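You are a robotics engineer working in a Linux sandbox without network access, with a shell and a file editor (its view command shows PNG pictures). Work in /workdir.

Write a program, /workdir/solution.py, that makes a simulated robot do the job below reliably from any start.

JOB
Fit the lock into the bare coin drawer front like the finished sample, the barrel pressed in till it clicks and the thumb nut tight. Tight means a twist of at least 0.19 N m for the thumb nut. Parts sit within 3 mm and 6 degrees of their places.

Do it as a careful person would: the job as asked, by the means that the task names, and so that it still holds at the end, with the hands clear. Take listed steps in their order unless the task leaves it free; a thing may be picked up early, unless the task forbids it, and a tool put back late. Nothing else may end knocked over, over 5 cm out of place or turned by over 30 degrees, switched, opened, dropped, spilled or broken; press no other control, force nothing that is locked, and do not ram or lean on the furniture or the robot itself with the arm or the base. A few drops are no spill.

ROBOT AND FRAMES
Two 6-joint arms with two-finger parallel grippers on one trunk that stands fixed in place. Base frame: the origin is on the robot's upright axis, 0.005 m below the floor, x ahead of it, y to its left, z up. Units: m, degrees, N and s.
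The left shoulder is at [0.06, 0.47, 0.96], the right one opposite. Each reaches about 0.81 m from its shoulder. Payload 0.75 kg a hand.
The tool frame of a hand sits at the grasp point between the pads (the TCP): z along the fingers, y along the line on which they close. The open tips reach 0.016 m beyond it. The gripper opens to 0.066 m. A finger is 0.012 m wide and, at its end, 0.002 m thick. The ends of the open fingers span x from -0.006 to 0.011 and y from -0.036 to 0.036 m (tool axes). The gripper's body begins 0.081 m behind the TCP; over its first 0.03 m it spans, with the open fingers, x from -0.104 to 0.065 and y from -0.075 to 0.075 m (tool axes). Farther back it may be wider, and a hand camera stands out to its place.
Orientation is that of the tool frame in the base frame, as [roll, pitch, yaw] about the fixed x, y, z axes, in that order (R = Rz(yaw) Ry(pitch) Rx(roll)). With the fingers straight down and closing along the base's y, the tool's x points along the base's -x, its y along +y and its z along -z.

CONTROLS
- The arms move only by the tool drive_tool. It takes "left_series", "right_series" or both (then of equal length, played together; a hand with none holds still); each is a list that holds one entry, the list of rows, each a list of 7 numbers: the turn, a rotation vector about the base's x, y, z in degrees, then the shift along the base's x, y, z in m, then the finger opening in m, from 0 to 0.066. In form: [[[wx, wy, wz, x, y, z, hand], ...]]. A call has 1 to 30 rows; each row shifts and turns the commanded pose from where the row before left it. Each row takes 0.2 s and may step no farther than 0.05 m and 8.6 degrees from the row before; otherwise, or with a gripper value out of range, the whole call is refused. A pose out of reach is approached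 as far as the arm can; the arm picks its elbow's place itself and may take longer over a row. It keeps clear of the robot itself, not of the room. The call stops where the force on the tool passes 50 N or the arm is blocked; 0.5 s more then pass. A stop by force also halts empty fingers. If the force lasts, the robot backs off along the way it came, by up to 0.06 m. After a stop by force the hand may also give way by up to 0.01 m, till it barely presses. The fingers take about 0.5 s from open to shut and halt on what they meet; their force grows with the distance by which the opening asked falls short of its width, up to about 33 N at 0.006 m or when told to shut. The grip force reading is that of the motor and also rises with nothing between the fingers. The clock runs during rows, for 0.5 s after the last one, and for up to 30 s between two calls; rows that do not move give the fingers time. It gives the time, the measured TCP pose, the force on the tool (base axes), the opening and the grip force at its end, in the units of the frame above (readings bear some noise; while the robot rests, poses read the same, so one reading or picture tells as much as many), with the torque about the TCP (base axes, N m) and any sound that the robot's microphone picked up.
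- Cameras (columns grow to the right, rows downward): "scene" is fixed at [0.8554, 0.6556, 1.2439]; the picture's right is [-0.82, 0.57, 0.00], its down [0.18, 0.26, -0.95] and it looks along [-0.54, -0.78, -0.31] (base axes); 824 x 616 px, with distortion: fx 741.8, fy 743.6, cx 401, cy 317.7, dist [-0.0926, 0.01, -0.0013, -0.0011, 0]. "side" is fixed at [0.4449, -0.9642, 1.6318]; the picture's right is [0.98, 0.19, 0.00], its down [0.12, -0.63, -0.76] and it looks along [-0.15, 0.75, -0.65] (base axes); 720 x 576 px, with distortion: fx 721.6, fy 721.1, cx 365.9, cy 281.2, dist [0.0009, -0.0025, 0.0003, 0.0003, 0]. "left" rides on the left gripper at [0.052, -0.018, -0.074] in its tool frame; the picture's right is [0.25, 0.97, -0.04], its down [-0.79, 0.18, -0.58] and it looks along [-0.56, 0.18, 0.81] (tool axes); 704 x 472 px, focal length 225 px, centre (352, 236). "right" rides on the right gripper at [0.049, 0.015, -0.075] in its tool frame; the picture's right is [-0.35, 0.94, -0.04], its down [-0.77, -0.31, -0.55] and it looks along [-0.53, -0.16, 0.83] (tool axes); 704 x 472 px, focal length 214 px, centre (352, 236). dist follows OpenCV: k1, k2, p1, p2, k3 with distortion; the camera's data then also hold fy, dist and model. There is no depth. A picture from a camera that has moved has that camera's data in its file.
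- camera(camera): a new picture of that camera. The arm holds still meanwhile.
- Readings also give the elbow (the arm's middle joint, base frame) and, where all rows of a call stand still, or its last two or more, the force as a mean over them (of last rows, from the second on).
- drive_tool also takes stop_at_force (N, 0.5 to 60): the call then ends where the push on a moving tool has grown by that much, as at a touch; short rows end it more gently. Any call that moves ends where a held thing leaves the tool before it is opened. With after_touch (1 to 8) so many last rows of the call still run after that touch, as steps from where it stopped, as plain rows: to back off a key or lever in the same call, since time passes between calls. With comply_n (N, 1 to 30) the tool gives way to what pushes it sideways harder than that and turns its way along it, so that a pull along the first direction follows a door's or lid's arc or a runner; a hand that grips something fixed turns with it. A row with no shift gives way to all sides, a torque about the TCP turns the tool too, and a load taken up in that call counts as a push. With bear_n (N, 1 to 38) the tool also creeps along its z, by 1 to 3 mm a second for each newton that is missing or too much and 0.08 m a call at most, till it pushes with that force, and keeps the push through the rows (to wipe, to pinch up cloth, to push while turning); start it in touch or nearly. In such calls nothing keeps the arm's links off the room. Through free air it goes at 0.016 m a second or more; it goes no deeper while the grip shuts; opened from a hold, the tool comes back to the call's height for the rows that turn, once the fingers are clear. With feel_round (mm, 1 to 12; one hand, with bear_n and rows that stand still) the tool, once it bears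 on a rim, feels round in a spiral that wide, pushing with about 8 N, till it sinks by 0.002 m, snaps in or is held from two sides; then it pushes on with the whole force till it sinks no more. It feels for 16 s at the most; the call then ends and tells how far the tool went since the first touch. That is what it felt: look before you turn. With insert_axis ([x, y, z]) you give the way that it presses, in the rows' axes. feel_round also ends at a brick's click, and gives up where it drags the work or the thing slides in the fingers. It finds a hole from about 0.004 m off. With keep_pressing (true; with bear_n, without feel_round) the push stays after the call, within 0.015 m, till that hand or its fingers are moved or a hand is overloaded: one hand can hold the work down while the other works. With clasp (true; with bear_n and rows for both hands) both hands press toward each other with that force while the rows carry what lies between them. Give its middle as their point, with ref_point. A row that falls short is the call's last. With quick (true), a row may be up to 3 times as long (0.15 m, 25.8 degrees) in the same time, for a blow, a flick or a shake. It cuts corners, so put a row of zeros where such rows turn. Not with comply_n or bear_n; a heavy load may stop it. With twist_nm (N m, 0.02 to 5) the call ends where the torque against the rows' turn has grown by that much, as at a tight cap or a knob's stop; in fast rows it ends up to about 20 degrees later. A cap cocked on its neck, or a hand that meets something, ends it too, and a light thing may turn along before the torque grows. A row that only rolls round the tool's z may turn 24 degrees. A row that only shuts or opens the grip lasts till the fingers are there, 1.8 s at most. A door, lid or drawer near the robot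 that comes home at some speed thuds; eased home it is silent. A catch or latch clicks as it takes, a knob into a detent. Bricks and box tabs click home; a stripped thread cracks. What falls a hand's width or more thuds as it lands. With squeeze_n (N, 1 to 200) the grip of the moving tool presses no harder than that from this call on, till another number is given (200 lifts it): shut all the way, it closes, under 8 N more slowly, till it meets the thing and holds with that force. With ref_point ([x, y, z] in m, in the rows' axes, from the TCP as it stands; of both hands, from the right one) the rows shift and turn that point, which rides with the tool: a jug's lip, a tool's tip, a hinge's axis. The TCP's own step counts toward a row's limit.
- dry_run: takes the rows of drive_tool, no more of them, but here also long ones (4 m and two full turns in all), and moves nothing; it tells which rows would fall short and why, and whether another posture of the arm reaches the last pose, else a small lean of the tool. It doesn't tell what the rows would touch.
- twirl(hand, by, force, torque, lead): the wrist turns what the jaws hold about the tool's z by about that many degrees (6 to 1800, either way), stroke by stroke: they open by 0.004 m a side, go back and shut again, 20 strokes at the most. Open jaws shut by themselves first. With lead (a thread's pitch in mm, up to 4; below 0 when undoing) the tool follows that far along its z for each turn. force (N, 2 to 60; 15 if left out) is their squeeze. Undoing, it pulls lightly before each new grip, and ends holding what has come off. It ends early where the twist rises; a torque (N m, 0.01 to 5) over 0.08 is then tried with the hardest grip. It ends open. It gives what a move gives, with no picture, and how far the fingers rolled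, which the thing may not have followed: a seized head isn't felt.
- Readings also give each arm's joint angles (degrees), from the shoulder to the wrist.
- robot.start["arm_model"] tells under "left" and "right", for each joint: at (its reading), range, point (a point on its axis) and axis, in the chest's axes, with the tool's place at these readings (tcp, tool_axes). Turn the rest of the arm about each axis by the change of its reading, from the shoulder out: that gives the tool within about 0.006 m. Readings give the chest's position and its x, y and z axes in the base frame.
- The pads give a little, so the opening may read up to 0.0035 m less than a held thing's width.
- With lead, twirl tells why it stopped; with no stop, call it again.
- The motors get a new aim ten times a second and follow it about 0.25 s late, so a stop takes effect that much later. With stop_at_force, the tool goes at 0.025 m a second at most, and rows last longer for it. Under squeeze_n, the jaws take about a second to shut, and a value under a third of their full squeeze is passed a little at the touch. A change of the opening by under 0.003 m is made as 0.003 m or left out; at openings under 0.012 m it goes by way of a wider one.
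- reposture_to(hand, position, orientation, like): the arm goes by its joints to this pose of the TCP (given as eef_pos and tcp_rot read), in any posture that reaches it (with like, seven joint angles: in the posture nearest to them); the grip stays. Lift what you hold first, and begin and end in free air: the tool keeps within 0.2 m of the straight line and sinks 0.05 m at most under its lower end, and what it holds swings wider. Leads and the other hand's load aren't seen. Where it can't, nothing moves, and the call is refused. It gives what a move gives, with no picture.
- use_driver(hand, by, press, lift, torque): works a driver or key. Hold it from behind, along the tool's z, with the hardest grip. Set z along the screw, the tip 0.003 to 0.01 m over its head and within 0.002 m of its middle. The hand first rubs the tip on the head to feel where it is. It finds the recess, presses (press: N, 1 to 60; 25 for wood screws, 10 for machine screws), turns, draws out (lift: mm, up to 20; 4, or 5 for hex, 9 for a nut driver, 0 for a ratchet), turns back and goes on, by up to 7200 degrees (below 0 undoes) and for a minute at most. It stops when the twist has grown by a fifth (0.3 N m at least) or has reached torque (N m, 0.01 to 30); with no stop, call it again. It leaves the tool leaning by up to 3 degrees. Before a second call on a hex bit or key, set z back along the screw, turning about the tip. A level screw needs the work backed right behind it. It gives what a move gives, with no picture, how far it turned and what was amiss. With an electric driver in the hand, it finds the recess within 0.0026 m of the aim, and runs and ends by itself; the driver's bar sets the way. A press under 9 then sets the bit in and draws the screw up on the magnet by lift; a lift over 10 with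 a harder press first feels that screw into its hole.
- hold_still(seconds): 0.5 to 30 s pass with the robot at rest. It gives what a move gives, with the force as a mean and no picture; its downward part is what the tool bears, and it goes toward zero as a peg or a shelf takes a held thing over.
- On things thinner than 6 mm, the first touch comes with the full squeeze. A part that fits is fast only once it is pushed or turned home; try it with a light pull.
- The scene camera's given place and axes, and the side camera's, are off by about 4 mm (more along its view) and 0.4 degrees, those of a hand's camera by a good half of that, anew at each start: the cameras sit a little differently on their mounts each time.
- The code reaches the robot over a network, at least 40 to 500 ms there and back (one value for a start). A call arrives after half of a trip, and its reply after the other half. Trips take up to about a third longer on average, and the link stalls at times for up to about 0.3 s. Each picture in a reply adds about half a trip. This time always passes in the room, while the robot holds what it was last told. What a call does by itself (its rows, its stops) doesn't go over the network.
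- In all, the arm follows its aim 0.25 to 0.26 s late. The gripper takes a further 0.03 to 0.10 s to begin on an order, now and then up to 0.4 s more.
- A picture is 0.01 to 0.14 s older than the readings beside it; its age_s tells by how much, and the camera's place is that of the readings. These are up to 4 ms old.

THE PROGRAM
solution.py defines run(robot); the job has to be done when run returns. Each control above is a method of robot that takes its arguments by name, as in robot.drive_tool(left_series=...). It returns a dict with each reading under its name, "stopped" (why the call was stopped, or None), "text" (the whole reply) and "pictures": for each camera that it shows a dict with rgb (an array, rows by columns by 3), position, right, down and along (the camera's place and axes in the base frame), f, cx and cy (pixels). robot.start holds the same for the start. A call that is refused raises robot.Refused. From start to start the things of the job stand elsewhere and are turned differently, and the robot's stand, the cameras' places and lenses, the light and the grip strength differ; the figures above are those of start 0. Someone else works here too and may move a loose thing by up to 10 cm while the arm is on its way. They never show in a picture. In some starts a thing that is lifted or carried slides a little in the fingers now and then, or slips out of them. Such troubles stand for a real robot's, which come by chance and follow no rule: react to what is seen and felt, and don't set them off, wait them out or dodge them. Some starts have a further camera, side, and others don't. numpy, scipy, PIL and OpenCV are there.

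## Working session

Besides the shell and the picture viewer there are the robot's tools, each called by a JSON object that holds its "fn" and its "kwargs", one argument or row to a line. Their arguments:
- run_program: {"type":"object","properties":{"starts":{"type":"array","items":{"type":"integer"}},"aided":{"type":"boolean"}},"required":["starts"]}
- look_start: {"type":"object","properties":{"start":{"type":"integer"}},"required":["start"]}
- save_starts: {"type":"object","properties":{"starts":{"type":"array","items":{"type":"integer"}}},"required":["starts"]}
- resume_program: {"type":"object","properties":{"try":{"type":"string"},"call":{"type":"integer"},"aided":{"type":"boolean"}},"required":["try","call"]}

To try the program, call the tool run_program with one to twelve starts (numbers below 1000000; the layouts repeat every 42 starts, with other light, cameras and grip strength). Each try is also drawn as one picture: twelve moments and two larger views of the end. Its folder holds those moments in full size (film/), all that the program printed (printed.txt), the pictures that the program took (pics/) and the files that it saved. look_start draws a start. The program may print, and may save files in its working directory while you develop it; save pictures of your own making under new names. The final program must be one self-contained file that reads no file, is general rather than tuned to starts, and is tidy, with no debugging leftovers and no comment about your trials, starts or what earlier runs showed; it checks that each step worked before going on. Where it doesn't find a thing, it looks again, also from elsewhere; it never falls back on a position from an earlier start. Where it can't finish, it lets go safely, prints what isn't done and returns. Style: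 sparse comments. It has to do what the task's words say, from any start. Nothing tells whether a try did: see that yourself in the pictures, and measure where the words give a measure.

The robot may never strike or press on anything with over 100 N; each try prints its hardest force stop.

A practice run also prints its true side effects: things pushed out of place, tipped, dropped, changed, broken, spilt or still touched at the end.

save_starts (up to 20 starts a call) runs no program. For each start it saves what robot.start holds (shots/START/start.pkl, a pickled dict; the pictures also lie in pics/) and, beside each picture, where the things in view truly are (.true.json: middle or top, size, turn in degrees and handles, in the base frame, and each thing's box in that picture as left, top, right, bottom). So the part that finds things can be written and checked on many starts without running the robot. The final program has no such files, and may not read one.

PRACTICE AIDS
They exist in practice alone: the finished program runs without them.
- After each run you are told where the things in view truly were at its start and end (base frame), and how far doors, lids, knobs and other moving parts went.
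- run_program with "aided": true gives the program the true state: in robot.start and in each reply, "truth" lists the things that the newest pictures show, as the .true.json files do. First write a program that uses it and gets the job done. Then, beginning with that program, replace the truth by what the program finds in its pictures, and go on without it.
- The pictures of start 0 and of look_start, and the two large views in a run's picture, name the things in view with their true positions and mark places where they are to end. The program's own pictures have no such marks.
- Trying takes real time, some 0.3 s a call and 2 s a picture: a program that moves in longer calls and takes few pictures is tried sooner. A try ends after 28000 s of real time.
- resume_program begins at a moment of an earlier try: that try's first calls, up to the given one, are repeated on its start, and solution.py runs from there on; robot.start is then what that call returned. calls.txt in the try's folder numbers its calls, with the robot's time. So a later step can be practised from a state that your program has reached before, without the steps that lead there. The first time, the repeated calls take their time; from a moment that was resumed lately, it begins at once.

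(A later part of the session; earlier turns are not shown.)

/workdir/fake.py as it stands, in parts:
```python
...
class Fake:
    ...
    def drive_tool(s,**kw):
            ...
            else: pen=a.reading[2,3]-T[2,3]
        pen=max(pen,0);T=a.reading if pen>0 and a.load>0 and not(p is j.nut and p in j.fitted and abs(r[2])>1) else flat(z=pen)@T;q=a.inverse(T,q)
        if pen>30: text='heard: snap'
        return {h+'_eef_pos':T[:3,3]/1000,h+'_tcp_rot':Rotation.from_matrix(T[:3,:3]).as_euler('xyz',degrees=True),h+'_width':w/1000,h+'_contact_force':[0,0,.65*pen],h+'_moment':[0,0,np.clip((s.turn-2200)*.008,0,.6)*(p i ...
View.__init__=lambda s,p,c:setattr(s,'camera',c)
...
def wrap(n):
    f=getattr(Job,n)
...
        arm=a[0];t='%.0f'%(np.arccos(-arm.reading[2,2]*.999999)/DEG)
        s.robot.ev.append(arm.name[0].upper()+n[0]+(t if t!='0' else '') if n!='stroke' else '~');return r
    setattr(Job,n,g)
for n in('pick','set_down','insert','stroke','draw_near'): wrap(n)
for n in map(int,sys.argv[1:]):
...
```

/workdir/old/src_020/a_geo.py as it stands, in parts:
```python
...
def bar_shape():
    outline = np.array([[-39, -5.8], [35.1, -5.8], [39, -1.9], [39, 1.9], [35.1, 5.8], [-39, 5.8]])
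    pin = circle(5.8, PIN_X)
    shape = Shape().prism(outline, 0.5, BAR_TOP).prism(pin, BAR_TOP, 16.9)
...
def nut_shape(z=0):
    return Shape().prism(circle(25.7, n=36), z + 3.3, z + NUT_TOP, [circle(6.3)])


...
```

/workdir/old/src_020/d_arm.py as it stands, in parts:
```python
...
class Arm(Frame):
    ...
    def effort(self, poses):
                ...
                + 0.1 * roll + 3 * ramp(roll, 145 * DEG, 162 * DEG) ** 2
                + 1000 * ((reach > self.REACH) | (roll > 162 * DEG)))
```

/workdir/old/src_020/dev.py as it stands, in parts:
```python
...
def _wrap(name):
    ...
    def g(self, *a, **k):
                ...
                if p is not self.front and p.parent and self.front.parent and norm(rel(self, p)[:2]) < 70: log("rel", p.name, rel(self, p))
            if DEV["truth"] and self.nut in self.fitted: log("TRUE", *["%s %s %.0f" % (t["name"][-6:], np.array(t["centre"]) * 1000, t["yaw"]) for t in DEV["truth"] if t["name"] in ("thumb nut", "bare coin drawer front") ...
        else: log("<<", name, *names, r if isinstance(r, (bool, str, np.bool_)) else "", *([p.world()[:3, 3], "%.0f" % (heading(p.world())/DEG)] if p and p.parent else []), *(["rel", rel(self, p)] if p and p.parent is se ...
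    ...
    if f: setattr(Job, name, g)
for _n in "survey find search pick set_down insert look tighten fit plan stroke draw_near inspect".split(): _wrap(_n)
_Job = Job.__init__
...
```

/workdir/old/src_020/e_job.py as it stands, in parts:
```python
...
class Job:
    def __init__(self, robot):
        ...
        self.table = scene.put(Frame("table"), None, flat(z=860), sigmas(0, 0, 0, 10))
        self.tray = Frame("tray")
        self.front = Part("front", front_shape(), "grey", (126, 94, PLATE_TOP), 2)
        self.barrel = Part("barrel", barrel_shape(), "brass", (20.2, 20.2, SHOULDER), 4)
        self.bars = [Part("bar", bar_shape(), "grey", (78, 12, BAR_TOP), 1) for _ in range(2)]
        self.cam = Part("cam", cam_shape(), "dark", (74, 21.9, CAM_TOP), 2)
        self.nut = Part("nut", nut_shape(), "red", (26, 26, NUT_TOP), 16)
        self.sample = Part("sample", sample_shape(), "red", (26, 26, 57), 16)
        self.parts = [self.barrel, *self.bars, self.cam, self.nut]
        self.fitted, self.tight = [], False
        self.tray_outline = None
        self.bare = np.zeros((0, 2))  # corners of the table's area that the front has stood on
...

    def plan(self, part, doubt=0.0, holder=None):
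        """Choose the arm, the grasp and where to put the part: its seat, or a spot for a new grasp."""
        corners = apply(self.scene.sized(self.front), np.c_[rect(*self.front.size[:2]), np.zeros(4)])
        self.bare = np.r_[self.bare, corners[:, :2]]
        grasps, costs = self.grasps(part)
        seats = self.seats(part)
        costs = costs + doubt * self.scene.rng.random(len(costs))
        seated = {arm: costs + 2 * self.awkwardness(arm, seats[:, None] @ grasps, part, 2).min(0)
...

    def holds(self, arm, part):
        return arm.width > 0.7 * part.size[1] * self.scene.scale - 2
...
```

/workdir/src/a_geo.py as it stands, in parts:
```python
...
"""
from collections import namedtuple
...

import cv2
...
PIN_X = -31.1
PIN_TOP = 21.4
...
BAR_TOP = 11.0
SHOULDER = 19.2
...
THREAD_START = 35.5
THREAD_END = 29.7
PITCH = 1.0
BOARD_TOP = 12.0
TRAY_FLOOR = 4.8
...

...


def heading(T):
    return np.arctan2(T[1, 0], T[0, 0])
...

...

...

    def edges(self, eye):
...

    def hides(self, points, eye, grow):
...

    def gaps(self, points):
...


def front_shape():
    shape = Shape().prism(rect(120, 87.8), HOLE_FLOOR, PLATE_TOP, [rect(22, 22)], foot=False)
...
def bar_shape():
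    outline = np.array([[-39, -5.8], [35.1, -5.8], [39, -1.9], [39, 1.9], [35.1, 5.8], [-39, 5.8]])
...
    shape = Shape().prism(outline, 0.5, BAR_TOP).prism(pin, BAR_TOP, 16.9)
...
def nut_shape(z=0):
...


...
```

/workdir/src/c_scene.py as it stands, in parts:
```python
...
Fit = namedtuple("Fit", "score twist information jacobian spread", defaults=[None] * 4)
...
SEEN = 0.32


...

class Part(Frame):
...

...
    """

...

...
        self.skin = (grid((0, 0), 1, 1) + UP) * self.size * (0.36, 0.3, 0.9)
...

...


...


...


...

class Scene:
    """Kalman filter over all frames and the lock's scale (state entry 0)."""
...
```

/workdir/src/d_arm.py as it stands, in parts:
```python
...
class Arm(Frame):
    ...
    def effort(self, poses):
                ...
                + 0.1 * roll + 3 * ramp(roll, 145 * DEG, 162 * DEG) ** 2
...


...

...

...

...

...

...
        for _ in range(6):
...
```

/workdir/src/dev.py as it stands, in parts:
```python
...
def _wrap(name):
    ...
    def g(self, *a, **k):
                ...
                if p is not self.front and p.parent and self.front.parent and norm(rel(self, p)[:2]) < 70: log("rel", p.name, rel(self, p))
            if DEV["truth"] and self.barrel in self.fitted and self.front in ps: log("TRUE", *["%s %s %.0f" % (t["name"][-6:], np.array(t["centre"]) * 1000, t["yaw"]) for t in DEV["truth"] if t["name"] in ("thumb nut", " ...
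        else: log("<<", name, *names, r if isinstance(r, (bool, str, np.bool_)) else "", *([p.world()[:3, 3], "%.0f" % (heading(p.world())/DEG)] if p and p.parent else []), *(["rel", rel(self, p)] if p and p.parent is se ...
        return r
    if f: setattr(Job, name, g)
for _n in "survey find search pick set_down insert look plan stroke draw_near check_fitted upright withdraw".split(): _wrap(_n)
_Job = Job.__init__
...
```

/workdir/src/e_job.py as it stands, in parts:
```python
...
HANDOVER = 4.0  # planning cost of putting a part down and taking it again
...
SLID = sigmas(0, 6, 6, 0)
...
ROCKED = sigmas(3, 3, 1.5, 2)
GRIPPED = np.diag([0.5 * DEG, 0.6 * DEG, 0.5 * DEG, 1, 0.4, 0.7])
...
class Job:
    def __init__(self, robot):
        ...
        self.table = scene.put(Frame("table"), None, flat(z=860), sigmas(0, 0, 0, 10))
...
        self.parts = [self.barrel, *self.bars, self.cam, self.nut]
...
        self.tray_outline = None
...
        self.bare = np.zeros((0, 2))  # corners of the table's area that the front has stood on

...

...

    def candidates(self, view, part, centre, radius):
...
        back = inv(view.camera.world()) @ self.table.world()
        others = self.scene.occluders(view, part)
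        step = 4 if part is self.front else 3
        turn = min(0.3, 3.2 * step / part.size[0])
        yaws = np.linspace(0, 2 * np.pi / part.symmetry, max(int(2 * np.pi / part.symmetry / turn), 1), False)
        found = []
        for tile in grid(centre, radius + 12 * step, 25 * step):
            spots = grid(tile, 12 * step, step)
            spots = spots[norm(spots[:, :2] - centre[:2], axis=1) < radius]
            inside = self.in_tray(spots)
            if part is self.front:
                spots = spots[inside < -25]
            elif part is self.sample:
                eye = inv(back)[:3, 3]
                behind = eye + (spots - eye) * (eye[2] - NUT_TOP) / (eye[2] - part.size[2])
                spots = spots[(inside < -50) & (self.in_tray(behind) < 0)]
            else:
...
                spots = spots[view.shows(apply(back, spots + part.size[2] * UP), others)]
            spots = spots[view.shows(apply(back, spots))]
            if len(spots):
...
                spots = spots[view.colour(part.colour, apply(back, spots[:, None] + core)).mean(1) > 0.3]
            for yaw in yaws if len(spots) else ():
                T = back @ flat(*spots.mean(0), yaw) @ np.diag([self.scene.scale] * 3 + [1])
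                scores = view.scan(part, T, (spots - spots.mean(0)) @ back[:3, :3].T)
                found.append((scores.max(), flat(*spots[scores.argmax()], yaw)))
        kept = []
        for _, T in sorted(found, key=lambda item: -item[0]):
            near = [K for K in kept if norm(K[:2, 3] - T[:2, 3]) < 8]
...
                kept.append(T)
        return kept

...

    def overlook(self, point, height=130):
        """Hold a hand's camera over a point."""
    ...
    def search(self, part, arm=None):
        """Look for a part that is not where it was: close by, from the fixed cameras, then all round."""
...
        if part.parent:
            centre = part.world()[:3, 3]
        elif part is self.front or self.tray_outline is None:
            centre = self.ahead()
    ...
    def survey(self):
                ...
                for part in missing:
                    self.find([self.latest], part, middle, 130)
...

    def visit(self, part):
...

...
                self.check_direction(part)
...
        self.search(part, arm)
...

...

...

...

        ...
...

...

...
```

```bash
cd /workdir && cp -r src old/src_020
python - <<'E'
from ed import *
# ---- geometry
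sub('a_geo.py','''def front_shape():''','''class Tipped:
    """A shape turned about a point on its axis, which comes to lie at the given height."""

    def __init__(self, shape, turn, pivot, height):
        self.shape = shape
        self.pose = pose(rot(np.radians(turn)), height * UP) @ flat(z=-pivot)
        self.back = inv(self.pose)

    def edges(self, eye):
        rows = self.shape.edges(apply(self.back, eye))
        return np.c_[apply(self.pose, rows[:, :3]), rows[:, 3:6] @ self.back[:3, :3], rows[:, 6]]

    def hides(self, points, eye, grow):
        return self.shape.hides(apply(self.back, points), apply(self.back, eye), grow)

    def gaps(self, points):
        return self.shape.gaps(apply(self.back, points))


def front_shape():''')
sub('a_geo.py','''    return Shape().prism(circle(25.7, n=36), z + 3.3, z + NUT_TOP, [circle(6.3)])
''','''    shape = Shape().prism(circle(25.7, n=36), z + 3.3, z + NUT_TOP, [circle(6.3)])
    return shape.prism(circle(12, n=18), z, z + 3.3, [circle(6.3)])
''')
sub('a_geo.py','THREAD_END = 29.7\n','THREAD_END = 29.7\nPITCH = 1.0\n')
sub('a_geo.py','PIN_TOP = 21.4\n','PIN_TOP = 21.4\nPIN_WIDTH = 5.8\n')
sub('a_geo.py','pin = circle(5.8, PIN_X)','pin = circle(PIN_WIDTH, PIN_X)')
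# ---- parts
between('c_scene.py','class Part(Frame):','class Scene:','''class Part(Frame):
    """A part with its origin under the middle of its body and its length along x.

    The first of its postures is the upright one.
    """

    def __init__(self, name, colour, *postures):
        super().__init__(name)
        self.colour, self.postures = colour, postures
        self.seen_in_hand = self.strayed = False
        self.failures = 0
        self.assume(postures[0])

    def assume(self, posture):
        self.posture, self.tipped = posture, posture is not self.postures[0]
        self.shape, self.size, self.symmetry = posture.shape, np.array(posture.size), posture.symmetry
        self.skin = (grid((0, 0), 1, 1) + UP) * self.size * (0.36, 0.3, 0.9)
        self.turns = [flat(yaw=2 * np.pi * i / self.symmetry) for i in range(self.symmetry)]

    def footprint(self):
        return grid((0, 0), 0.5, 0.25) * self.size + 5 * UP


def make_barrel():
    shape, size = barrel_shape(), (20.2, 20.2, SHOULDER)
    return Part("barrel", "brass", Posture(shape, size, 4),
                Posture(Tipped(shape, (0, 90, 0), 9.8, 10.2), size, 1, flat(z=1)))


def make_bar():
    shape, size = bar_shape(), (78, 12, BAR_TOP)
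    sides = [Posture(Tipped(shape, (-90 * side, 0, 0), 5.7, 5.9), size, 1,
                     flat(PIN_X, 13 * side, -1.5, side * np.pi / 2)) for side in (1, -1)]
    return Part("bar", "grey", Posture(shape, size, 1), *sides)


def make_nut():
    shape = nut_shape()
    return Part("nut", "red", Posture(shape, (26, 26, NUT_TOP), 16),
                Posture(Tipped(shape, (0, 90, 0), 8.6, 12.9), (11, 26, 22), 1, flat(z=3)),
                Posture(Tipped(shape, (0, 180, 0), NUT_TOP, 0), (26, 26, 11), 16, flat(z=-1)))


''')
sub('c_scene.py','SEEN = 0.32\n','''# A part that is not upright is taken at its handle and turned till the handle's x points up.
Posture = namedtuple("Posture", "shape size symmetry handle", defaults=[None])
SEEN = 0.32
''')
sub('e_job.py','''        self.front = Part("front", front_shape(), "grey", (126, 94, PLATE_TOP), 2)
        self.barrel = Part("barrel", barrel_shape(), "brass", (20.2, 20.2, SHOULDER), 4)
        self.bars = [Part("bar", bar_shape(), "grey", (78, 12, BAR_TOP), 1) for _ in range(2)]
        self.cam = Part("cam", cam_shape(), "dark", (74, 21.9, CAM_TOP), 2)
        self.nut = Part("nut", nut_shape(), "red", (26, 26, NUT_TOP), 16)
        self.sample = Part("sample", sample_shape(), "red", (26, 26, 57), 16)
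        self.parts = [self.barrel, *self.bars, self.cam, self.nut]
        self.fitted, self.tight = [], False
''','''        self.front = Part("front", "grey", Posture(front_shape(), (126, 94, PLATE_TOP), 2))
        self.sample = Part("sample", "red", Posture(sample_shape(), (26, 26, 57), 16))
        self.cam = Part("cam", "dark", Posture(cam_shape(), (74, 21.9, CAM_TOP), 2))
        self.barrel, self.bars, self.nut = make_barrel(), [make_bar(), make_bar()], make_nut()
        self.parts = [self.barrel, *self.bars, self.cam, self.nut]
        self.fitted, self.pulls, self.turns, self.tight = [], 0, 0.0, False
''')
sub('e_job.py','        self.tray = Frame("tray")\n','')
sub('e_job.py','''SLID = sigmas(0, 6, 6, 0)
''','''RIGHTING = 37 * DEG  # the hand leans by this much one way, then the other, to stand a part up
EASY_REACH = 555.0  # from a shoulder to a hand that points straight down
TIGHT = 0.42  # N m as read, which includes the wrist's friction
SLID = sigmas(0, 6, 6, 0)
PROPPED = sigmas(7, 4, 4, 5)
''')
between('e_job.py','    def candidates(self','    def overlook(','''    def in_front(self, points):
        inside = abs(apply(inv(self.scene.sized(self.front)), points)) < self.front.size / 2
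        return inside[..., :2].all(-1)

    def candidates(self, view, part, centre, radius):
        """The likeliest poses of a part that lies on the table, in the tray or on the front."""
        back = inv(view.camera.world()) @ self.table.world()
        others = self.scene.occluders(view, part)
        step = 4 if part is self.front else 3
        turn = min(0.3, 3.2 * step / part.size[0])
        yaws = np.linspace(0, 2 * np.pi / part.symmetry, max(int(2 * np.pi / part.symmetry / turn), 1), False)
        found = []
        for tile in grid(centre, radius + 12 * step, 25 * step):
            spots = grid(tile, 12 * step, step)
            spots = spots[norm(spots[:, :2] - centre[:2], axis=1) < radius]
            inside = self.in_tray(spots)
            if part is self.front:
                spots = spots[inside < -25]
            elif part is self.sample:
                eye = inv(back)[:3, 3]
                behind = eye + (spots - eye) * (eye[2] - NUT_TOP) / (eye[2] - part.size[2])
                spots = spots[(inside < -50) & (self.in_tray(behind) < 0)]
            else:
                floor = RAIL_TOP if part is self.cam else TRAY_FLOOR
                spots[:, 2] = np.maximum((inside > 0) * floor, self.in_front(spots) * PLATE_TOP)
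                spots = spots[view.shows(apply(back, spots + part.size[2] * UP), others)]
            spots = spots[view.shows(apply(back, spots))]
            if len(spots):
                core = part.skin * (*(part.size[:2].min() / part.size[:2]), 1)
                spots = spots[view.colour(part.colour, apply(back, spots[:, None] + core)).mean(1) > 0.3]
            for yaw in yaws if len(spots) else ():
                T = back @ flat(*spots.mean(0), yaw) @ np.diag([self.scene.scale] * 3 + [1])
                scores = view.scan(part, T, (spots - spots.mean(0)) @ back[:3, :3].T)
                found.append((scores.max(), flat(*spots[scores.argmax()], yaw)))
        kept = []
        for _, T in sorted(found, key=lambda item: -item[0]):
            near = [K for K in kept if norm(K[:2, 3] - T[:2, 3]) < 8]
            if len(kept) < 6 and all(part.symmetry == 1 and K[:3, 0] @ T[:3, 0] < 0.5 for K in near):
                kept.append(T)
        return kept

    def find(self, views, part, centre, radius, needed=0.38):
        """Search the pictures for a part; if it is found, the filter takes it up anew."""
        scene = self.scene
        sigma = sigmas(0.05, 4, 4, {self.front: 0.01, self.cam: 4}.get(part, 0.5))
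        was, cov, ahead = (part.parent, part.local, part.posture), scene.cov.copy(), part.world()[:3, 0]
        jumps = [0 * PROPPED, PROPPED] if part.strayed else [0 * PROPPED]

        def suppose(posture, view, T):
            part.assume(posture)
            scene.put(part, self.table, max(T @ part.turns, key=lambda K: K[:3, 0] @ ahead), sigma)
            scene.tie(view, part)
        best, choice = needed, None
        for posture, view in product(part.postures if part.strayed else part.postures[:1], views):
            part.assume(posture)
            for T, jump in product(self.candidates(view, part, centre, radius), jumps):
                suppose(posture, view, T)
                score = scene.match(view, part, jump).score - 0.06 * jump.any() - 0.02 * part.tipped
                if score > needed:
                    score += sum(max(scene.match(v, part).score - 0.25, 0) for v in views if v is not view)
                if score > best:
                    best, choice = score, (posture, view, T)
        if choice:
            suppose(*choice)
            views = sorted(views, key=lambda view: view is not choice[1])
            if any([scene.observe(view, part, *jumps[1:]) for view in views]):
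                return True
        part.parent, part.local, posture = was
        part.assume(posture)
        scene.cov = np.pad(cov, (0, len(scene.cov) - len(cov)))
        return False

''')
sub('a_geo.py','from collections import namedtuple\n','from collections import namedtuple\nfrom itertools import product\n')
sub('e_job.py','''        if part.parent:
            centre = part.world()[:3, 3]
        elif''','''        part.strayed = part is not self.front
        if part.parent:
            centre = part.world()[:3, 3]
        elif''')
between('e_job.py','    # ------------------------------------------------------------ planning','    def plan(self','''    def locate(self, arm, part):
        """Look at a loose part and tell whether it lies as expected; if not, find it."""
        posture, expected = part.posture, part.world()
        if part.strayed:
            self.look(arm, *[self.front] * bool(self.in_front(expected[:3, 3])))
        elif self.look(arm, *self.with_base(part))[-1]:
            if part in self.bars and part.parent is self.table:
                self.check_direction(part)
            return part is self.nut or abs(part.world() - expected)[:2, :2].max() < 0.3
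        self.search(part, arm)
        change = abs(part.world() - expected)
        return (part.posture is posture and change[:3, :3].max() < 0.3 and change.max() < 15
                and norm(arm.tip() - expected[:3, 3]) < 120)

    def with_base(self, part):
        return [self.front, part] if part.parent is self.front else [part]

    def check_direction(self, bar):
        """A bar looks much the same either way round, so compare both."""
        score = self.scene.match(self.latest, bar, sigmas(0, 1, 2, 0)).score
        self.scene.turn_round(bar)
        if self.scene.match(self.latest, bar, sigmas(0, 1, 2, 0)).score < score + 0.01:
            self.scene.turn_round(bar)

    # ------------------------------------------------------------ planning

    def seats(self, part):
        """The poses that the part may end in."""
        if part.tipped:
            return self.stands(part)
        if part in self.bars:
            taken = [bar.local[1, 3] for bar in self.bars if bar in self.fitted and bar is not part]
            places = [turn @ flat(0.2 - PIN_X, GUIDE_Y, PLATE_TOP) for turn in self.front.turns]
            places = [T for T in places if all(T[1, 3] * y < 0 for y in taken)]
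        elif part is self.barrel:
            places = [flat(z=HOLE_FLOOR)]
        else:
            x, y = np.clip(apply(self.barrel.local, SHOULDER * UP)[:2] / 2, -0.5, 0.5)
            places = [flat(x, y, HOLE_FLOOR + SHOULDER, np.pi / 2) if part is self.cam
                      else flat(x, y, self.nut_height())]
        return np.array([self.front.world() @ pose(T[:3, :3], T[:3, 3] * self.scene.scale) @ turn
                         for T in places for turn in part.turns])

    def nut_height(self):
        return THREAD_END if self.tight else max(THREAD_START - PITCH * self.turns, THREAD_END)

    def stands(self, part):
        """Poses on free spots from which a tipped part drops back toward upright."""
        T = pose(rot((0, -2 * RIGHTING, 0))) @ pose(part.posture.handle[:3, :3].T) @ flat(z=-part.size[2] / 2)
        spots = self.spots(part, 18, 1)
        spots = spots[self.scene.rng.permutation(len(spots))[:300 // part.symmetry]]
        T = flat(z=13, yaw=heading(part.posture.handle)) @ T @ part.turns
        return (spots[:, None] @ T).reshape(-1, 4, 4)

    def grasps(self, part):
        """Tool poses in the part's frame, and a cost for each."""
        height = 1 if part.tipped else {self.barrel: 9, self.cam: -0.5}.get(part, 1)
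        sides = max(part.symmetry, 2)
        options = [(hand_pose((slide, 0, height + tip_depth(tilt)), i * 2 * np.pi / sides, tilt), abs(slide) / 10)
                   for i in range(sides) for tilt in (TILTS[2::2] if part.tipped else TILTS)
                   for slide in ((0, -10, 7) if part in self.bars else (0,))]
        if part.tipped:
            handle = pose(part.posture.handle[:3, :3], part.posture.handle[:3, 3] * self.scene.scale)
            options += [(turn @ handle @ hand_pose(tip_depth(tilt) * UP, yaw, tilt), 0)
                        for turn in part.turns for yaw, tilt in ((np.pi, -RIGHTING), (0, RIGHTING))]
        return map(np.array, zip(*options))

    def on_table(self, points):
        """How far the points lie inside the area that the tray and the front show to be table."""
        bounds = ConvexHull(np.r_[self.bare, self.tray_outline]).equations
        return -(points[..., :2] @ bounds[:, :2].T + bounds[:, 2]).max(-1)

    def note_front(self):
        self.bare = np.r_[self.bare, apply(self.scene.sized(self.front), self.front.footprint())[:, :2]]

    def crowding(self, points, but, room=6):
        """A cost for sets of points that come near other things, the tray's rim or unknown ground."""
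        gaps = [p.shape.gaps(apply(inv(self.scene.sized(p)), points))
                for p in (self.sample, self.front, *self.parts) if p.parent and p is not but]
        above = points[..., 2] - self.table.local[2, 3]
        gaps.append([np.maximum(abs(self.in_tray(points) - 3) - 6, above - TRAY_RIM).min(-1),
                     np.maximum(self.on_table(points) + 110, above - 45).min(-1)])
        return 20 * (ramp(np.concatenate(gaps), room, -4) ** 2).sum(0)

    def awkwardness(self, arm, poses, part, spare):
        points = hand_points(part.size[1] * self.scene.scale + spare)
        cost = arm.effort(poses)
        cost[cost < 1000] += self.crowding(spread_over(poses[cost < 1000], points), part)
        return cost

    def spots(self, part, room=9, symmetry=None):
        """Free poses in the tray and on the table between it and the front."""
        points = grid(np.r_[self.bare[-4:], self.tray_outline].mean(0), 330, 12)
        points = points[self.on_table(points) > 15]
        points[:, 2] = self.table.local[2, 3] + TRAY_FLOOR * (self.in_tray(points) > 0)
        points = points[norm(points[:, :2] - self.rails, axis=1) > 45 + part.size[0] / 2]
        yaws = np.arange(0, 2 * np.pi / (symmetry or part.symmetry) - 0.01, np.pi / 8)
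        poses = (np.array([flat(*p) for p in points])[:, None] @ [flat(yaw=a) for a in yaws]).reshape(-1, 4, 4)
        cost = self.crowding(spread_over(poses, part.footprint()[::2]), part, room + 12 * part.tipped)
        return poses[cost <= np.sort(cost)[20]]

''')
sub('a_geo.py','''def heading(T):''','''def spread_over(poses, points):
    return points @ poses[:, :3, :3].transpose(0, 2, 1) + poses[:, None, :3, 3]


def heading(T):''')
sub('e_job.py','''    def plan(self, part, doubt=0.0, holder=None):''','''    def plan(self, part, holder=None):''')
sub('e_job.py','''        corners = apply(self.scene.sized(self.front), np.c_[rect(*self.front.size[:2]), np.zeros(4)])
        self.bare = np.r_[self.bare, corners[:, :2]]
''','')
sub('e_job.py','costs = costs + doubt * self.scene','costs = costs + max(part.failures - 1, 0) * self.scene')
sub('e_job.py','''        self.tray_outline = None
''','''        self.tray_outline = None
        self.rails = np.zeros(2)  # where the cam's rests stand in the tray
''')
sub('e_job.py','''                    self.find([self.latest], part, middle, 130)
''','''                    self.find([self.latest], part, middle, 130)
        self.rails = self.cam.world()[:2, 3]
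''')
between('e_job.py','    def holds(self','','''    def draw_near(self):
        """Pull the bare front by its hole to where a hand can stand upright over it."""
        self.pulls += 1
        arm = self.visit(self.front)
        start = self.front.world()[:3, 3]
        goal = self.front_place()
        if norm(goal - start) < 8:
            return
        out = start - arm.shoulder
        hooks = np.array([hand_pose(start + HOLE_FLOOR * UP, np.arctan2(out[1], out[0]), tilt) @ flat(*PAD - TIP)
                          for tilt in (-40 * DEG, *TILTS[TILTS <= 0])])
        hook = inv(self.front.world()) @ hooks[np.minimum(arm.effort(hooks), 1000).argmin()]
        arm.move(flat(z=40) @ self.front.world() @ hook, 60)
        if not self.look(arm, self.front)[0]:
            return
        arm.grip(0)
        arm.guide(arm.tool, TIP, self.front.world() @ hook, -3, 2.5, 16)
        for _ in range(40):
            rest = (goal - arm.tip())[:2]
            if norm(rest) < 5 or norm((arm.aim - arm.reading)[:2, 3]) > 35:
                break
            step = flat(*rest * min(0.7, 8 / norm(rest)), np.clip(0.6 * (arm.load - 7), -3, 3))
            if arm.drive([step @ arm.aim]):
                break
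        arm.relax()
        arm.rise(40)
        arm.grip(60)
        self.front.local = flat(*(arm.tip() - self.front.world()[:3, 3])[:2]) @ self.front.local
        self.scene.loosen(self.front, SLID)
        self.visit(self.front)

    def stretch(self, points):
        return np.min([norm(points[..., :2] - arm.shoulder[:2], axis=-1) for arm in self.arms], axis=0) - EASY_REACH

    def front_place(self):
        """The nearest place within easy reach to which the front can slide freely."""
        start = self.front.world()[:3, 3]
        known = [self.bare, self.tray_outline] + [circle(130, *self.sample.local[:2, 3])] * bool(self.sample.parent)
        bounds = ConvexHull(np.concatenate(known)).equations
        goals = grid(start, 210, 7) + start[2] * UP
        goals = goals[(goals[:, :2] @ bounds[:, :2].T + bounds[:, 2]).max(1) < 0]
        cost = norm(goals - start, axis=1) + 4 * np.maximum(self.stretch(goals) + 20, 0)
        foot = apply(self.scene.sized(self.front), self.front.footprint())
        for goal in goals[np.argsort(cost)]:
            crowding = self.crowding(foot + np.linspace(0, 1, 6)[:, None, None] * (goal - start), self.front, 15)
            if crowding.max() <= crowding[0] + 0.1:
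                return goal
        return start

    def breadth(self, part, grasp):
        by_pin = part in self.bars and abs(grasp[0, 1]) > 0.7
        return (PIN_WIDTH if by_pin else part.size[1]) * self.scene.scale

    def grips(self, arm, part, grasp):
        return -4.5 < arm.width - self.breadth(part, grasp) < 1

    def reach_for(self, arm, part, grasp, overshoot=3):
        """From close above, put the open fingers round a part and shut them."""
        arm.guide(arm.tool, PAD, part.world() @ grasp, part.size[2] + 6, 1.5)
        if not all(self.look(arm, *self.with_base(part))):
            return False
        if self.breadth(part, grasp) < 8:
            aside = flat(*4 * part.posture.handle[:3, 0])
            arm.guide(arm.tool, PAD, part.world() @ aside @ grasp, 4, 1.5)
        offset = arm.guide(arm.tool, PAD, part.world() @ grasp, 0, 1.0, 20, overshoot)
        if not -overshoot - 0.5 < offset[2] < min(4, 0.55 * part.size[2]) or norm(offset[:2]) > 3:
            return False
        arm.grip(0)
        return self.grips(arm, part, grasp)

    def pick(self, arm, part, grasp):
        opening = part.size[1] * self.scene.scale + 12
        self.travel(arm, flat(z=70) @ part.world() @ grasp, 60)
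        if not self.locate(arm, part):
            return False
        arm.move(flat(z=40) @ part.world() @ grasp, opening)
        if not self.reach_for(arm, part, grasp):
            arm.grip(opening)
            arm.rise(40)
            part.strayed |= part.failures > 1
            return False
        # The pads centre the part and square it to their faces.
        T = inv(arm.tool.world()) @ part.world()
        R = rot(np.cross(T[:3, :3] @ grasp[:3, 1], (0, 1, 0)))
        middle = apply(T, apply(grasp, PAD))
        T = flat(*middle * (1, 0, 1)) @ pose(R) @ flat(*-middle) @ T
        self.scene.put(part, arm.tool, T, about_pads(T, GRIPPED * (2 if part is self.nut or part.strayed else 1)))
        part.seen_in_hand, part.strayed = False, part.tipped
        self.clear(arm)
        return self.still_held(arm, part)

    def still_held(self, arm, part):
        """Tell whether the grip is as it was. If not, put the part down or find where it fell."""
        if self.grips(arm, part, inv(part.local)):
            return True
        part.strayed = self.disturbed = True
        arm.grip(0)
        if arm.width > 1.5:
            spot = self.free_spot(arm, part)
            self.travel(arm, flat(z=80) @ spot @ inv(part.local))
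            arm.guide(part, np.zeros(3), spot, 32, 3)
            for _ in range(16):
                if arm.load > arm.TOUCH or arm.width < 1.5 or arm.nudge(-4 * UP):
                    break
            self.let_go(arm, part, self.table, 0)
        self.scene.put(part, self.table, flat(*arm.tip()[:2]), SLID)
        self.clear(arm)
        arm.grip(66)
        self.locate(arm, part)
        return False

    def free_spot(self, arm, part):
        spots = self.spots(part)
        poses = spots @ inv(part.local)
        cost = norm(poses[:, :2, 3] - arm.tip()[:2], axis=1) / 50
        some = np.argsort(cost + arm.effort(poses))[:200]
        return spots[some[(cost[some] + self.awkwardness(arm, poses[some], part, 12)).argmin()]]

    def let_go(self, arm, part, parent, height):
        """Release a part that is expected to settle level at a height over its new parent."""
        arm.relax()
        arm.grip(max(arm.width + 6, 13))
        T = inv(parent.world()) @ part.world()
        self.scene.put(part, parent, flat(*T[:2, 3], height, heading(T)), sigmas(0.3, 1.5, 1, 0.3))
        arm.rise(30)

    def set_down(self, arm, part, spot):
        self.travel(arm, flat(z=60) @ spot @ inv(part.local))
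        if not self.still_held(arm, part):
            return
        self.look(arm, part)
        arm.guide(part, np.zeros(3), spot, -8, 2.0, 16)
        self.let_go(arm, part, self.table, TRAY_FLOOR * (self.in_tray(spot[:3, 3]) > 0))
        arm.rise(35, 60)
        self.locate(arm, part)

    def insert(self, arm, part):
        """Bring a held part into its seat, let go and tell whether it sits right."""
        scene, origin = self.scene, np.zeros(3)
        seats = self.seats(part)
        choice = self.awkwardness(arm, seats @ inv(part.local), part, 2).argmin()
        if part.tipped:
            self.set_down(arm, part, seats[choice])
            return False

        def seat():
            return self.seats(part)[choice]

        def offset():
            scene.loosen(self.front, sigmas(0, 0.3, 0.5, 0))
            self.look(arm, self.front, part)
            return (part.world() - seat())[:3, 3]
        height = self.table.local[2, 3] + 68 - seat()[2, 3]
        self.travel(arm, flat(z=height) @ seat() @ inv(part.local))
        if not self.still_held(arm, part):
            return False
        if not self.look(arm, self.front, part)[0]:
            self.search(self.front, arm)
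            return False
        entry, deep = {self.barrel: (8, 6.5), self.cam: (10, 3.5), self.nut: (9, 3)}.get(part, (5, 3))
        for attempt in range(7):
            shift = flat(*scene.rng.normal(size=2) * 0.08 * attempt)
            for _ in range(2):
                arm.guide(part, origin, shift @ seat(), entry + 6, 0.6, 8)
                if norm(offset()[:2] - shift[:2, 3]) < 1.2:
                    break
            arm.guide(part, origin, shift @ seat(), entry + 5, 0.45, 5)
            arm.guide(part, origin, shift @ seat(), -3, 0.5, 14)
            if not self.still_held(arm, part):
                return False
            rest = offset()
            if part is self.barrel:
                if (rest[2] < deep or norm(rest[:2]) < 1.2 + 0.1 * attempt) and self.press_home(arm):
                    break
            elif rest[2] < deep:
                break
            arm.relax()
            arm.rise(entry + 12 - (part.world() - seat())[2, 3])
        else:
            part.strayed = self.disturbed = True
            return False
        self.let_go(arm, part, self.front, (inv(self.front.world()) @ seat())[2, 3])
        arm.rise(15, 60)
        return self.sits_right(arm, part) or part is self.barrel

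    def press_home(self, arm):
        arm.sounds.clear()
        start = arm.tip()
        for _ in range(20):
            stopped = arm.press(3)
            if any("snap" in sound or "click" in sound for sound in arm.sounds):
                return True
            if stopped or arm.load > 40 or norm((arm.tip() - start)[:2]) > 8:
                break
        return False

    def misfit(self, part):
        return min(inv(self.seats(part)) @ part.world(), key=lambda T: norm(T - np.eye(4)))

    def sits_right(self, arm, part, tolerance=2.2):
        self.scene.loosen(self.front, sigmas(0, 1.5, 3, 0))
        if not all(self.look(arm, self.front, part)):
            self.visit(self.front)
            if not all(self.look(self.overlook(self.front.world()[:3, 3], 70), self.front, part)):
                return False
        error = self.misfit(part)
        return norm(error[:2, 3]) < tolerance and error[2, 3] < 2.5 and error[2, 2] > np.cos(6 * DEG)

    def check_fitted(self):
        """After a mishap, see whether the topmost fitted parts are still in place."""
        self.disturbed = False
        top = self.fitted[-1:] if self.cam in self.fitted else self.fitted[1:]
        self.visit(self.front)
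        for part in top if self.turns < 2 else ():
            arm = self.overlook(self.front.world()[:3, 3], 70)
            if not self.sits_right(arm, part, 1.6 if part in self.bars else 5):
                self.fitted.remove(part)
                self.turns = 0.0

    def carried(self):
        return next(((arm, part) for arm, part in product(self.arms, self.parts) if part.parent is arm.tool),
                    (None, None))

    def advance(self, part):
        """Take the next step toward fitting a part."""
        self.note_front()
        far = not self.fitted and self.pulls < 4 and self.stretch(self.front.world()[:3, 3]) > 0
        arm, held = self.carried()
        if held and (far or self.disturbed):
            return self.set_down(arm, held, self.free_spot(arm, held))
        if self.disturbed:
            return self.check_fitted()
        if far:
            return self.draw_near()
        if not part.parent:
            return self.search(part)
        if part.failures > 12:
            raise GiveUp(f"the {part.name} would not go into its place")
        arm, grasp, spot = self.plan(part, arm)
        if not held and not self.pick(arm, part, grasp):
            part.failures += 1
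        elif spot is not None:
            self.set_down(arm, part, spot)
        elif self.insert(arm, part):
            self.fitted.append(part)
        else:
            part.failures += 1

    # ------------------------------------------------------------ tightening

    def nut_grasp(self, yaw, tilt):
        centre = apply(self.nut.world(), 10 * UP)
        centre[2] = self.front.world()[2, 3] + self.nut_height() * self.scene.scale + 5 + tip_depth(tilt)
        return hand_pose(centre, yaw, tilt) @ flat(PAD[0])

    def plan_stroke(self):
        """The arm, tilt, first yaw and sweep of the longest clockwise stroke within reach."""
        options = []
        for arm in self.arms:
            out = (self.nut.world()[:3, 3] - arm.shoulder)[:2]
            middle = np.arctan2(out[1], out[0])
            for tilt in TILTS[TILTS <= 0]:
                halves = np.arange(0, 156, 5) * DEG
                reach = norm(arm.wrist_vector(np.array([self.nut_grasp(middle + a, tilt) for a in halves])), axis=1)
                half = halves[reach < arm.REACH].max(initial=0)
                options.append((half * (1 + 0.9 * tilt) - reach[0] / 1e4, arm, tilt, middle + half, 2 * half))
        return max(options, key=lambda option: option[0])[1:]

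    def take_nut(self, arm, yaw, tilt):
        nut, scene = self.nut, self.scene
        opening = nut.size[1] * scene.scale + 12
        if norm(arm.tip() - nut.world()[:3, 3]) > 50:
            self.travel(arm, flat(z=45) @ self.nut_grasp(yaw, tilt), 60)
            if not self.look(arm, self.front)[0]:
                return False
        arm.move(flat(z=22) @ self.nut_grasp(yaw, tilt), opening)
        overshoot = np.clip(self.nut_height() - THREAD_END + 2, 2.5, 5)
        if self.reach_for(arm, nut, inv(nut.world()) @ self.nut_grasp(yaw, tilt), overshoot):
            return True
        arm.grip(opening)
        arm.rise(30)
        return False

    def stroke(self):
        """Turn the nut as far as the wrist goes, or till it is tight."""
        arm, tilt, yaw, sweep = self.plan_stroke()
        if not self.take_nut(arm, yaw, tilt):
            return self.check_fitted()
        wrench = Wrench(arm, apply(self.nut.world(), 10 * UP), self.front.world()[:3, 3])
        wrench.centre()
        firm, strained = False, 0
        while wrench.angle < sweep and not wrench.stopped and not self.tight:
            near = self.turns + wrench.angle / (2 * np.pi) > 4.5
            firm = arm.torque > (0.1 if firm else 0.14)
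            step, force = (4, 24) if firm else (16, 11) if near else (32, 8)
            wrench.turn(min(step * DEG, sweep - wrench.angle + 1e-6), force)
            strained = strained + 1 if arm.torque > 0.7 * TIGHT else 0
            self.tight = strained > 7 or (strained > 1 and arm.torque > TIGHT)
        self.turns += wrench.angle / (2 * np.pi)
        if self.tight:
            # Take the strain off and bring the barrel back to the middle of its play.
            wrench.turn(-4 * DEG, 12)
            wrench.turn(-2.5 * DEG, 10)
            wrench.centre()
        self.scene.put(self.nut, self.front, flat(z=self.nut_height() * self.scene.scale), sigmas(1.5, 0, 1.5, 0.4))
        self.scene.loosen(self.front, sigmas(0, 3, 2, 0))
        arm.relax()
        arm.grip(arm.width + 13)
        arm.rise(18)

    def upright(self):
        """Look at the tight lock from two sides and tell whether the barrel stands straight."""
        arm, tilt, yaw, sweep = self.plan_stroke()
        self.scene.loosen(self.nut, sigmas(0, 0, 0, 2))
        for share in (0.8, 0.2):
            self.travel(arm, flat(z=28) @ self.nut_grasp(yaw - share * sweep, tilt), 60)
            if not self.look(arm, self.front, self.nut)[0]:
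                self.visit(self.front)
                return False
        if self.turns < 4 and self.misfit(self.nut)[2, 3] > 2.5:
            raise GiveUp("the nut is jammed above the cam")
        return norm(apply(self.nut.local, 10 * UP)[:2]) < 1.5

    def work(self):
        self.survey()
        checks = 0
        for _ in range(120):
            loose = [part for part in self.parts if part not in self.fitted]
            if loose:
                self.advance(loose[0])
            elif not self.tight:
                self.stroke()
            elif self.upright():
                return
            elif checks == 3:
                raise GiveUp("the barrel may lean in its seat")
            else:
                checks, self.tight = checks + 1, False
        raise GiveUp("too many steps were needed")

    def withdraw(self):
        arm, held = self.carried()
        if held:
            arm.guide(held, np.zeros(3), self.hover(arm, held, self.free_spot(arm, held)), -8, 2.0, 16)
            self.let_go(arm, held, self.table, 0)
        for arm in self.arms:
            if not arm.parked:
                arm.grip(max(arm.width + 6, 13))
                self.park(arm)


def run(robot):
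    job = Job(robot)
    try:
        job.work()
        print("The lock is fitted and its nut is tight.")
    except (GiveUp, robot.Refused) as reason:
        left = [f"fit the {part.name}" for part in job.parts if part not in job.fitted]
        print(f"Stopped: {reason}. Still to do:", ", ".join(left + ["tighten the nut and check the lock"]))
    job.withdraw()
''')
sub('e_job.py','''            arm.guide(held, np.zeros(3), self.hover(arm, held, self.free_spot(arm, held)), -8, 2.0, 16)
''','''            spot = self.free_spot(arm, held)
            self.travel(arm, flat(z=60) @ spot @ inv(held.local))
            arm.guide(held, np.zeros(3), spot, -8, 2.0, 16)
''')
sub('e_job.py','self.fitted, self.pulls, self.turns, self.tight = [], 0, 0.0, False\n','self.fitted, self.pulls, self.turns = [], 0, 0.0\n        self.disturbed = self.tight = False\n')
sub('d_arm.py','+ 1000 * ((reach > self.REACH) | (roll > 162 * DEG)))\n','''+ 1000 * ((reach > self.REACH) | (roll > 162 * DEG) | (tilt > 44 * DEG)))


class Wrench:
    """Turns a gripped nut clockwise about the vertical, pressing on it and steering it over a point."""

    def __init__(self, arm, nut, over):
        self.arm, self.over, self.start = arm, over, arm.tool.world()
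        self.middle = apply(inv(self.start), nut) * (1, 0, 1)
        self.angle, self.push, self.shift, self.stopped = 0.0, 8.0, np.zeros(3), None
        arm.bear(self.push)
        self.lag = arm.inverse(arm.aim, arm.joints) - self.joints(0)

    def joints(self, angle):
        axis = apply(self.start, self.middle)
        T = self.arm.as_read(flat(*axis + self.shift, -angle) @ flat(*-axis) @ self.start)
        joints = self.arm.inverse(T)
        return joints + self.push * self.arm.give(joints, apply(T, self.middle))

    def miss(self):
        return (self.over - apply(self.arm.tool.world(), self.middle)) * (1, 1, 0)

    def turn(self, step, force):
        arm = self.arm
        self.push += np.clip(0.5 * (force - arm.load), -6, 6)
        self.shift = np.clip(self.shift + 0.6 * self.miss(), -7, 7)
        angles = self.angle + np.linspace(0, step, int(abs(step) / (8.1 * DEG)) + 2)[1:]
        self.angle = angles[-1]
        self.stopped = self.stopped or arm.drive([arm.forward(self.joints(a) + self.lag)[0] for a in angles])

    def centre(self):
        for _ in range(6):
            if norm(self.miss()) > 0.7:
                self.turn(0, 10)
''')
sub('dev.py','"survey find search pick set_down insert look tighten fit plan stroke draw_near inspect"','"survey find search pick set_down insert look plan stroke draw_near check_fitted upright withdraw"')
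sub('dev.py','''*(["rel", rel(self, p)] if p and p.parent is self.front else []),''','''*(["rel", rel(self, p)] if p and p.parent is self.front else []), *(["TIPPED%d" % [q is p.posture for q in p.postures].index(True)] if p and p.tipped else []), *(["turns %.2f" % self.turns, self.tight] if name == "stroke" else [rel(self, self.nut), "turns %.2f" % self.turns] if name == "upright" else [self.front.world()[:2, 3], "%.0f" % self.stretch(self.front.world()[:3, 3])] if name == "draw_near" else []),''')
sub('dev.py','if DEV["truth"] and self.nut in self.fitted:','if DEV["truth"] and self.barrel in self.fitted and self.front in ps:')
E
python - <<'E'
import re
s=open('/workdir/fake.py').read()
s=s.replace("def g(s,arm,*a,**k):\n        r=f(s,arm,*a,**k);t=","def g(s,*a,**k):\n        r=f(s,*a,**k)\n        if not a: s.robot.ev.append('~' if n=='stroke' else 'D%s%.0f'%(s.front.local[:2,3].round(),s.stretch(s.front.local[:3,3])));return r\n        arm=a[0];t=")
s=s.replace("'insert','stroke')","'insert','stroke','draw_near')").replace("*.01,0,.4)","*.008,0,.6)")
open('/workdir/fake.py','w').write(s)
E
./mk.sh; timeout 500 python fake.py 14 7 15 20 0 8 13 21 23 35 5 2>&1 | grep -v "^The lock" | tail -14
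```

```text
14 421 3s Rp Ri Rp Ri Rp Ri Rp Ri Rp Ri ~x8
7 696 6s D[464. -13.]55 D[456. -11.]51 D[448.  -9.]48 D[441.  -7.]44 Rp12 Ri12 Rp18 Ri18 Rp24 Ri24 Rp18 Ri18 Rp18 Ri18 ~x18
Stopped: no arm can bring the cam to its place. Still to do: fit the cam, fit the nut, tighten the nut and check the lock
15 190 2s D[522. -16.]93 D[516. -11.]92 D[509.  -7.]90 D[502.  -2.]89 Rp6 Rs6 Lp30 Li30 Rp18 Ri18 Rp30 Ri30
20 951 7s D[505. -15.]82 D[500.  -9.]83 D[495.  -3.]83 D[490.   4.]79 Rp Rs Lp30 Li30 Rp24 Ri24 Rp Rs Lp36 Li36 Rp6 Rs6 Lp36 Li36 Rp24 Ri24 ~x24
0 733 6s D[496.  47.]52 D[489.  51.]45 D[482.  55.]37 D[475.  58.]30 Rp Rs Lp24 Li24 Rp30 Ri30 Rp6 Rs6 Lp30 Li30 Rp Rs Lp30 Li30 Rp36 Ri36 ~x16
8 594 5s D[470.  79.]12 D[462.  81.]5 D[454.  83.]-2 Rp6 Rs6 Lp12 Li12 Rp Rs Lp12 Li12 Rp Rs Lp18 Li18 Rp Rs Lp12 Li12 Rp7 Rs7 Lp12 Li12 ~x8
13 829 6s D[508.  40.]66 D[502.  46.]58 D[496.  51.]50 D[491.  57.]42 Rp12 Rs12 Lp18 Li18 Rp12 Rs12 Lp18 Li18 Rp7 Rs7 Rp36 Ri36 Rp7 Rs7 Lp24 Li24 Rp6 Rs6 Lp18 Li18 ~x18
21 576 5s D[434.  53.]5 D[429.  59.]-3 Rp Rs Lp12 Li12 Rp Rs Lp12 Li12 Rp Rs Lp18 Li18 Rp Rs Lp12 Li12 Rp Rs Lp12 Li12 ~x8
23 696 5s D[464.  25.]46 D[459.  31.]38 D[453.  37.]30 D[448.  43.]22 Rp6 Rs6 Lp18 Li18 Rp Rs Lp18 Li18 Rp6 Rs6 Lp18 Li18 Rp36 Ri36 Rp24 Ri24 ~x15
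35 651 4s D[455. -13.]50 D[451. -19.]42 D[444. -24.]34 D[438. -29.]26 Rp12 Ri12 Rp12 Ri12 Rp18 Ri18 Rp12 Ri12 Rp12 Ri12 ~x16
5 558 5s D[481. 116.]-5 Rp18 Rs18 Lp6 Li6 Rp12 Rs12 Lp12 Li12 Rp18 Rs18 Lp18 Li18 Rp12 Rs12 Lp12 Li12 Rp6 Rs6 Lp12 Li12 ~x8
```

```bash
cd /workdir && sed -i 's/T=a.reading if pen>0 and a.load>0 and/T=a.reading if p and pen>0 and a.load>0 and/' fake.py && timeout 500 python fake.py 7 15 20 0 8 13 21 23 35 5 2>&1 | grep -v "^The lock" | tail -14
```

```text
7 462 5s D[377.  -0.]12 D[352.  19.]-18 Rp6 Ri6 Rp6 Ri6 Rp6 Ri6 Rp7 Ri7 Rp6 Ri6 ~x8
15 469 4s D[455.  27.]38 D[398. -48.]-14 Rp Ri Rp Ri Rp6 Ri6 Rp Ri Rp Ri ~x8
20 580 7s D[449.  53.]15 D[416.  67.]-17 Rp6 Rs6 Lp6 Li6 Rp Rs Lp6 Li6 Rp Rs Lp12 Li12 Rp Rs Lp12 Li12 Rp6 Rs6 Lp6 Li6 ~x8
0 565 6s D[435.  84.]-16 Rp6 Rs6 Lp6 Li6 Rp12 Rs12 Lp6 Li6 Rp12 Rs12 Lp12 Li12 Rp Rs Lp36 Li36 Rp6 Rs6 Lp6 Li6 ~x8
8 558 6s D[432.  85.]-19 Rp7 Rs7 Lp6 Li6 Rp6 Rs6 Lp12 Li12 Rp6 Rs6 Lp12 Li12 Rp Rs Lp12 Li12 Rp7 Rs7 Lp12 Li12 ~x8
13 565 6s D[451. 103.]-18 Rp12 Rs12 Lp12 Li12 Rp14 Rs14 Lp12 Li12 Rp20 Rs20 Lp12 Li12 Rp12 Rs12 Lp18 Li18 Rp6 Rs6 Lp18 Li18 ~x8
21 556 6s D[415.  67.]-18 Rp6 Rs6 Lp6 Li6 Rp Rs Lp6 Li6 Rp6 Rs6 Lp12 Li12 Rp Rs Lp18 Li18 Rp Rs Lp12 Li12 ~x8
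23 563 6s D[422.  73.]-18 Rp7 Rs7 Lp12 Li12 Rp Rs Lp12 Li12 Rp Rs Lp12 Li12 Rp Rs Lp18 Li18 Rp6 Rs6 Lp12 Li12 ~x8
35 440 4s D[407. -61.]-19 Rp Ri Rp Ri Rp Ri Rp Ri Rp Ri ~x8
5 555 6s D[465. 116.]-17 Rp18 Rs18 Lp6 Li6 Rp12 Rs12 Lp12 Li12 Rp18 Rs18 Lp12 Li12 Rp12 Rs12 Lp12 Li12 Rp6 Rs6 Lp12 Li12 ~x8
```

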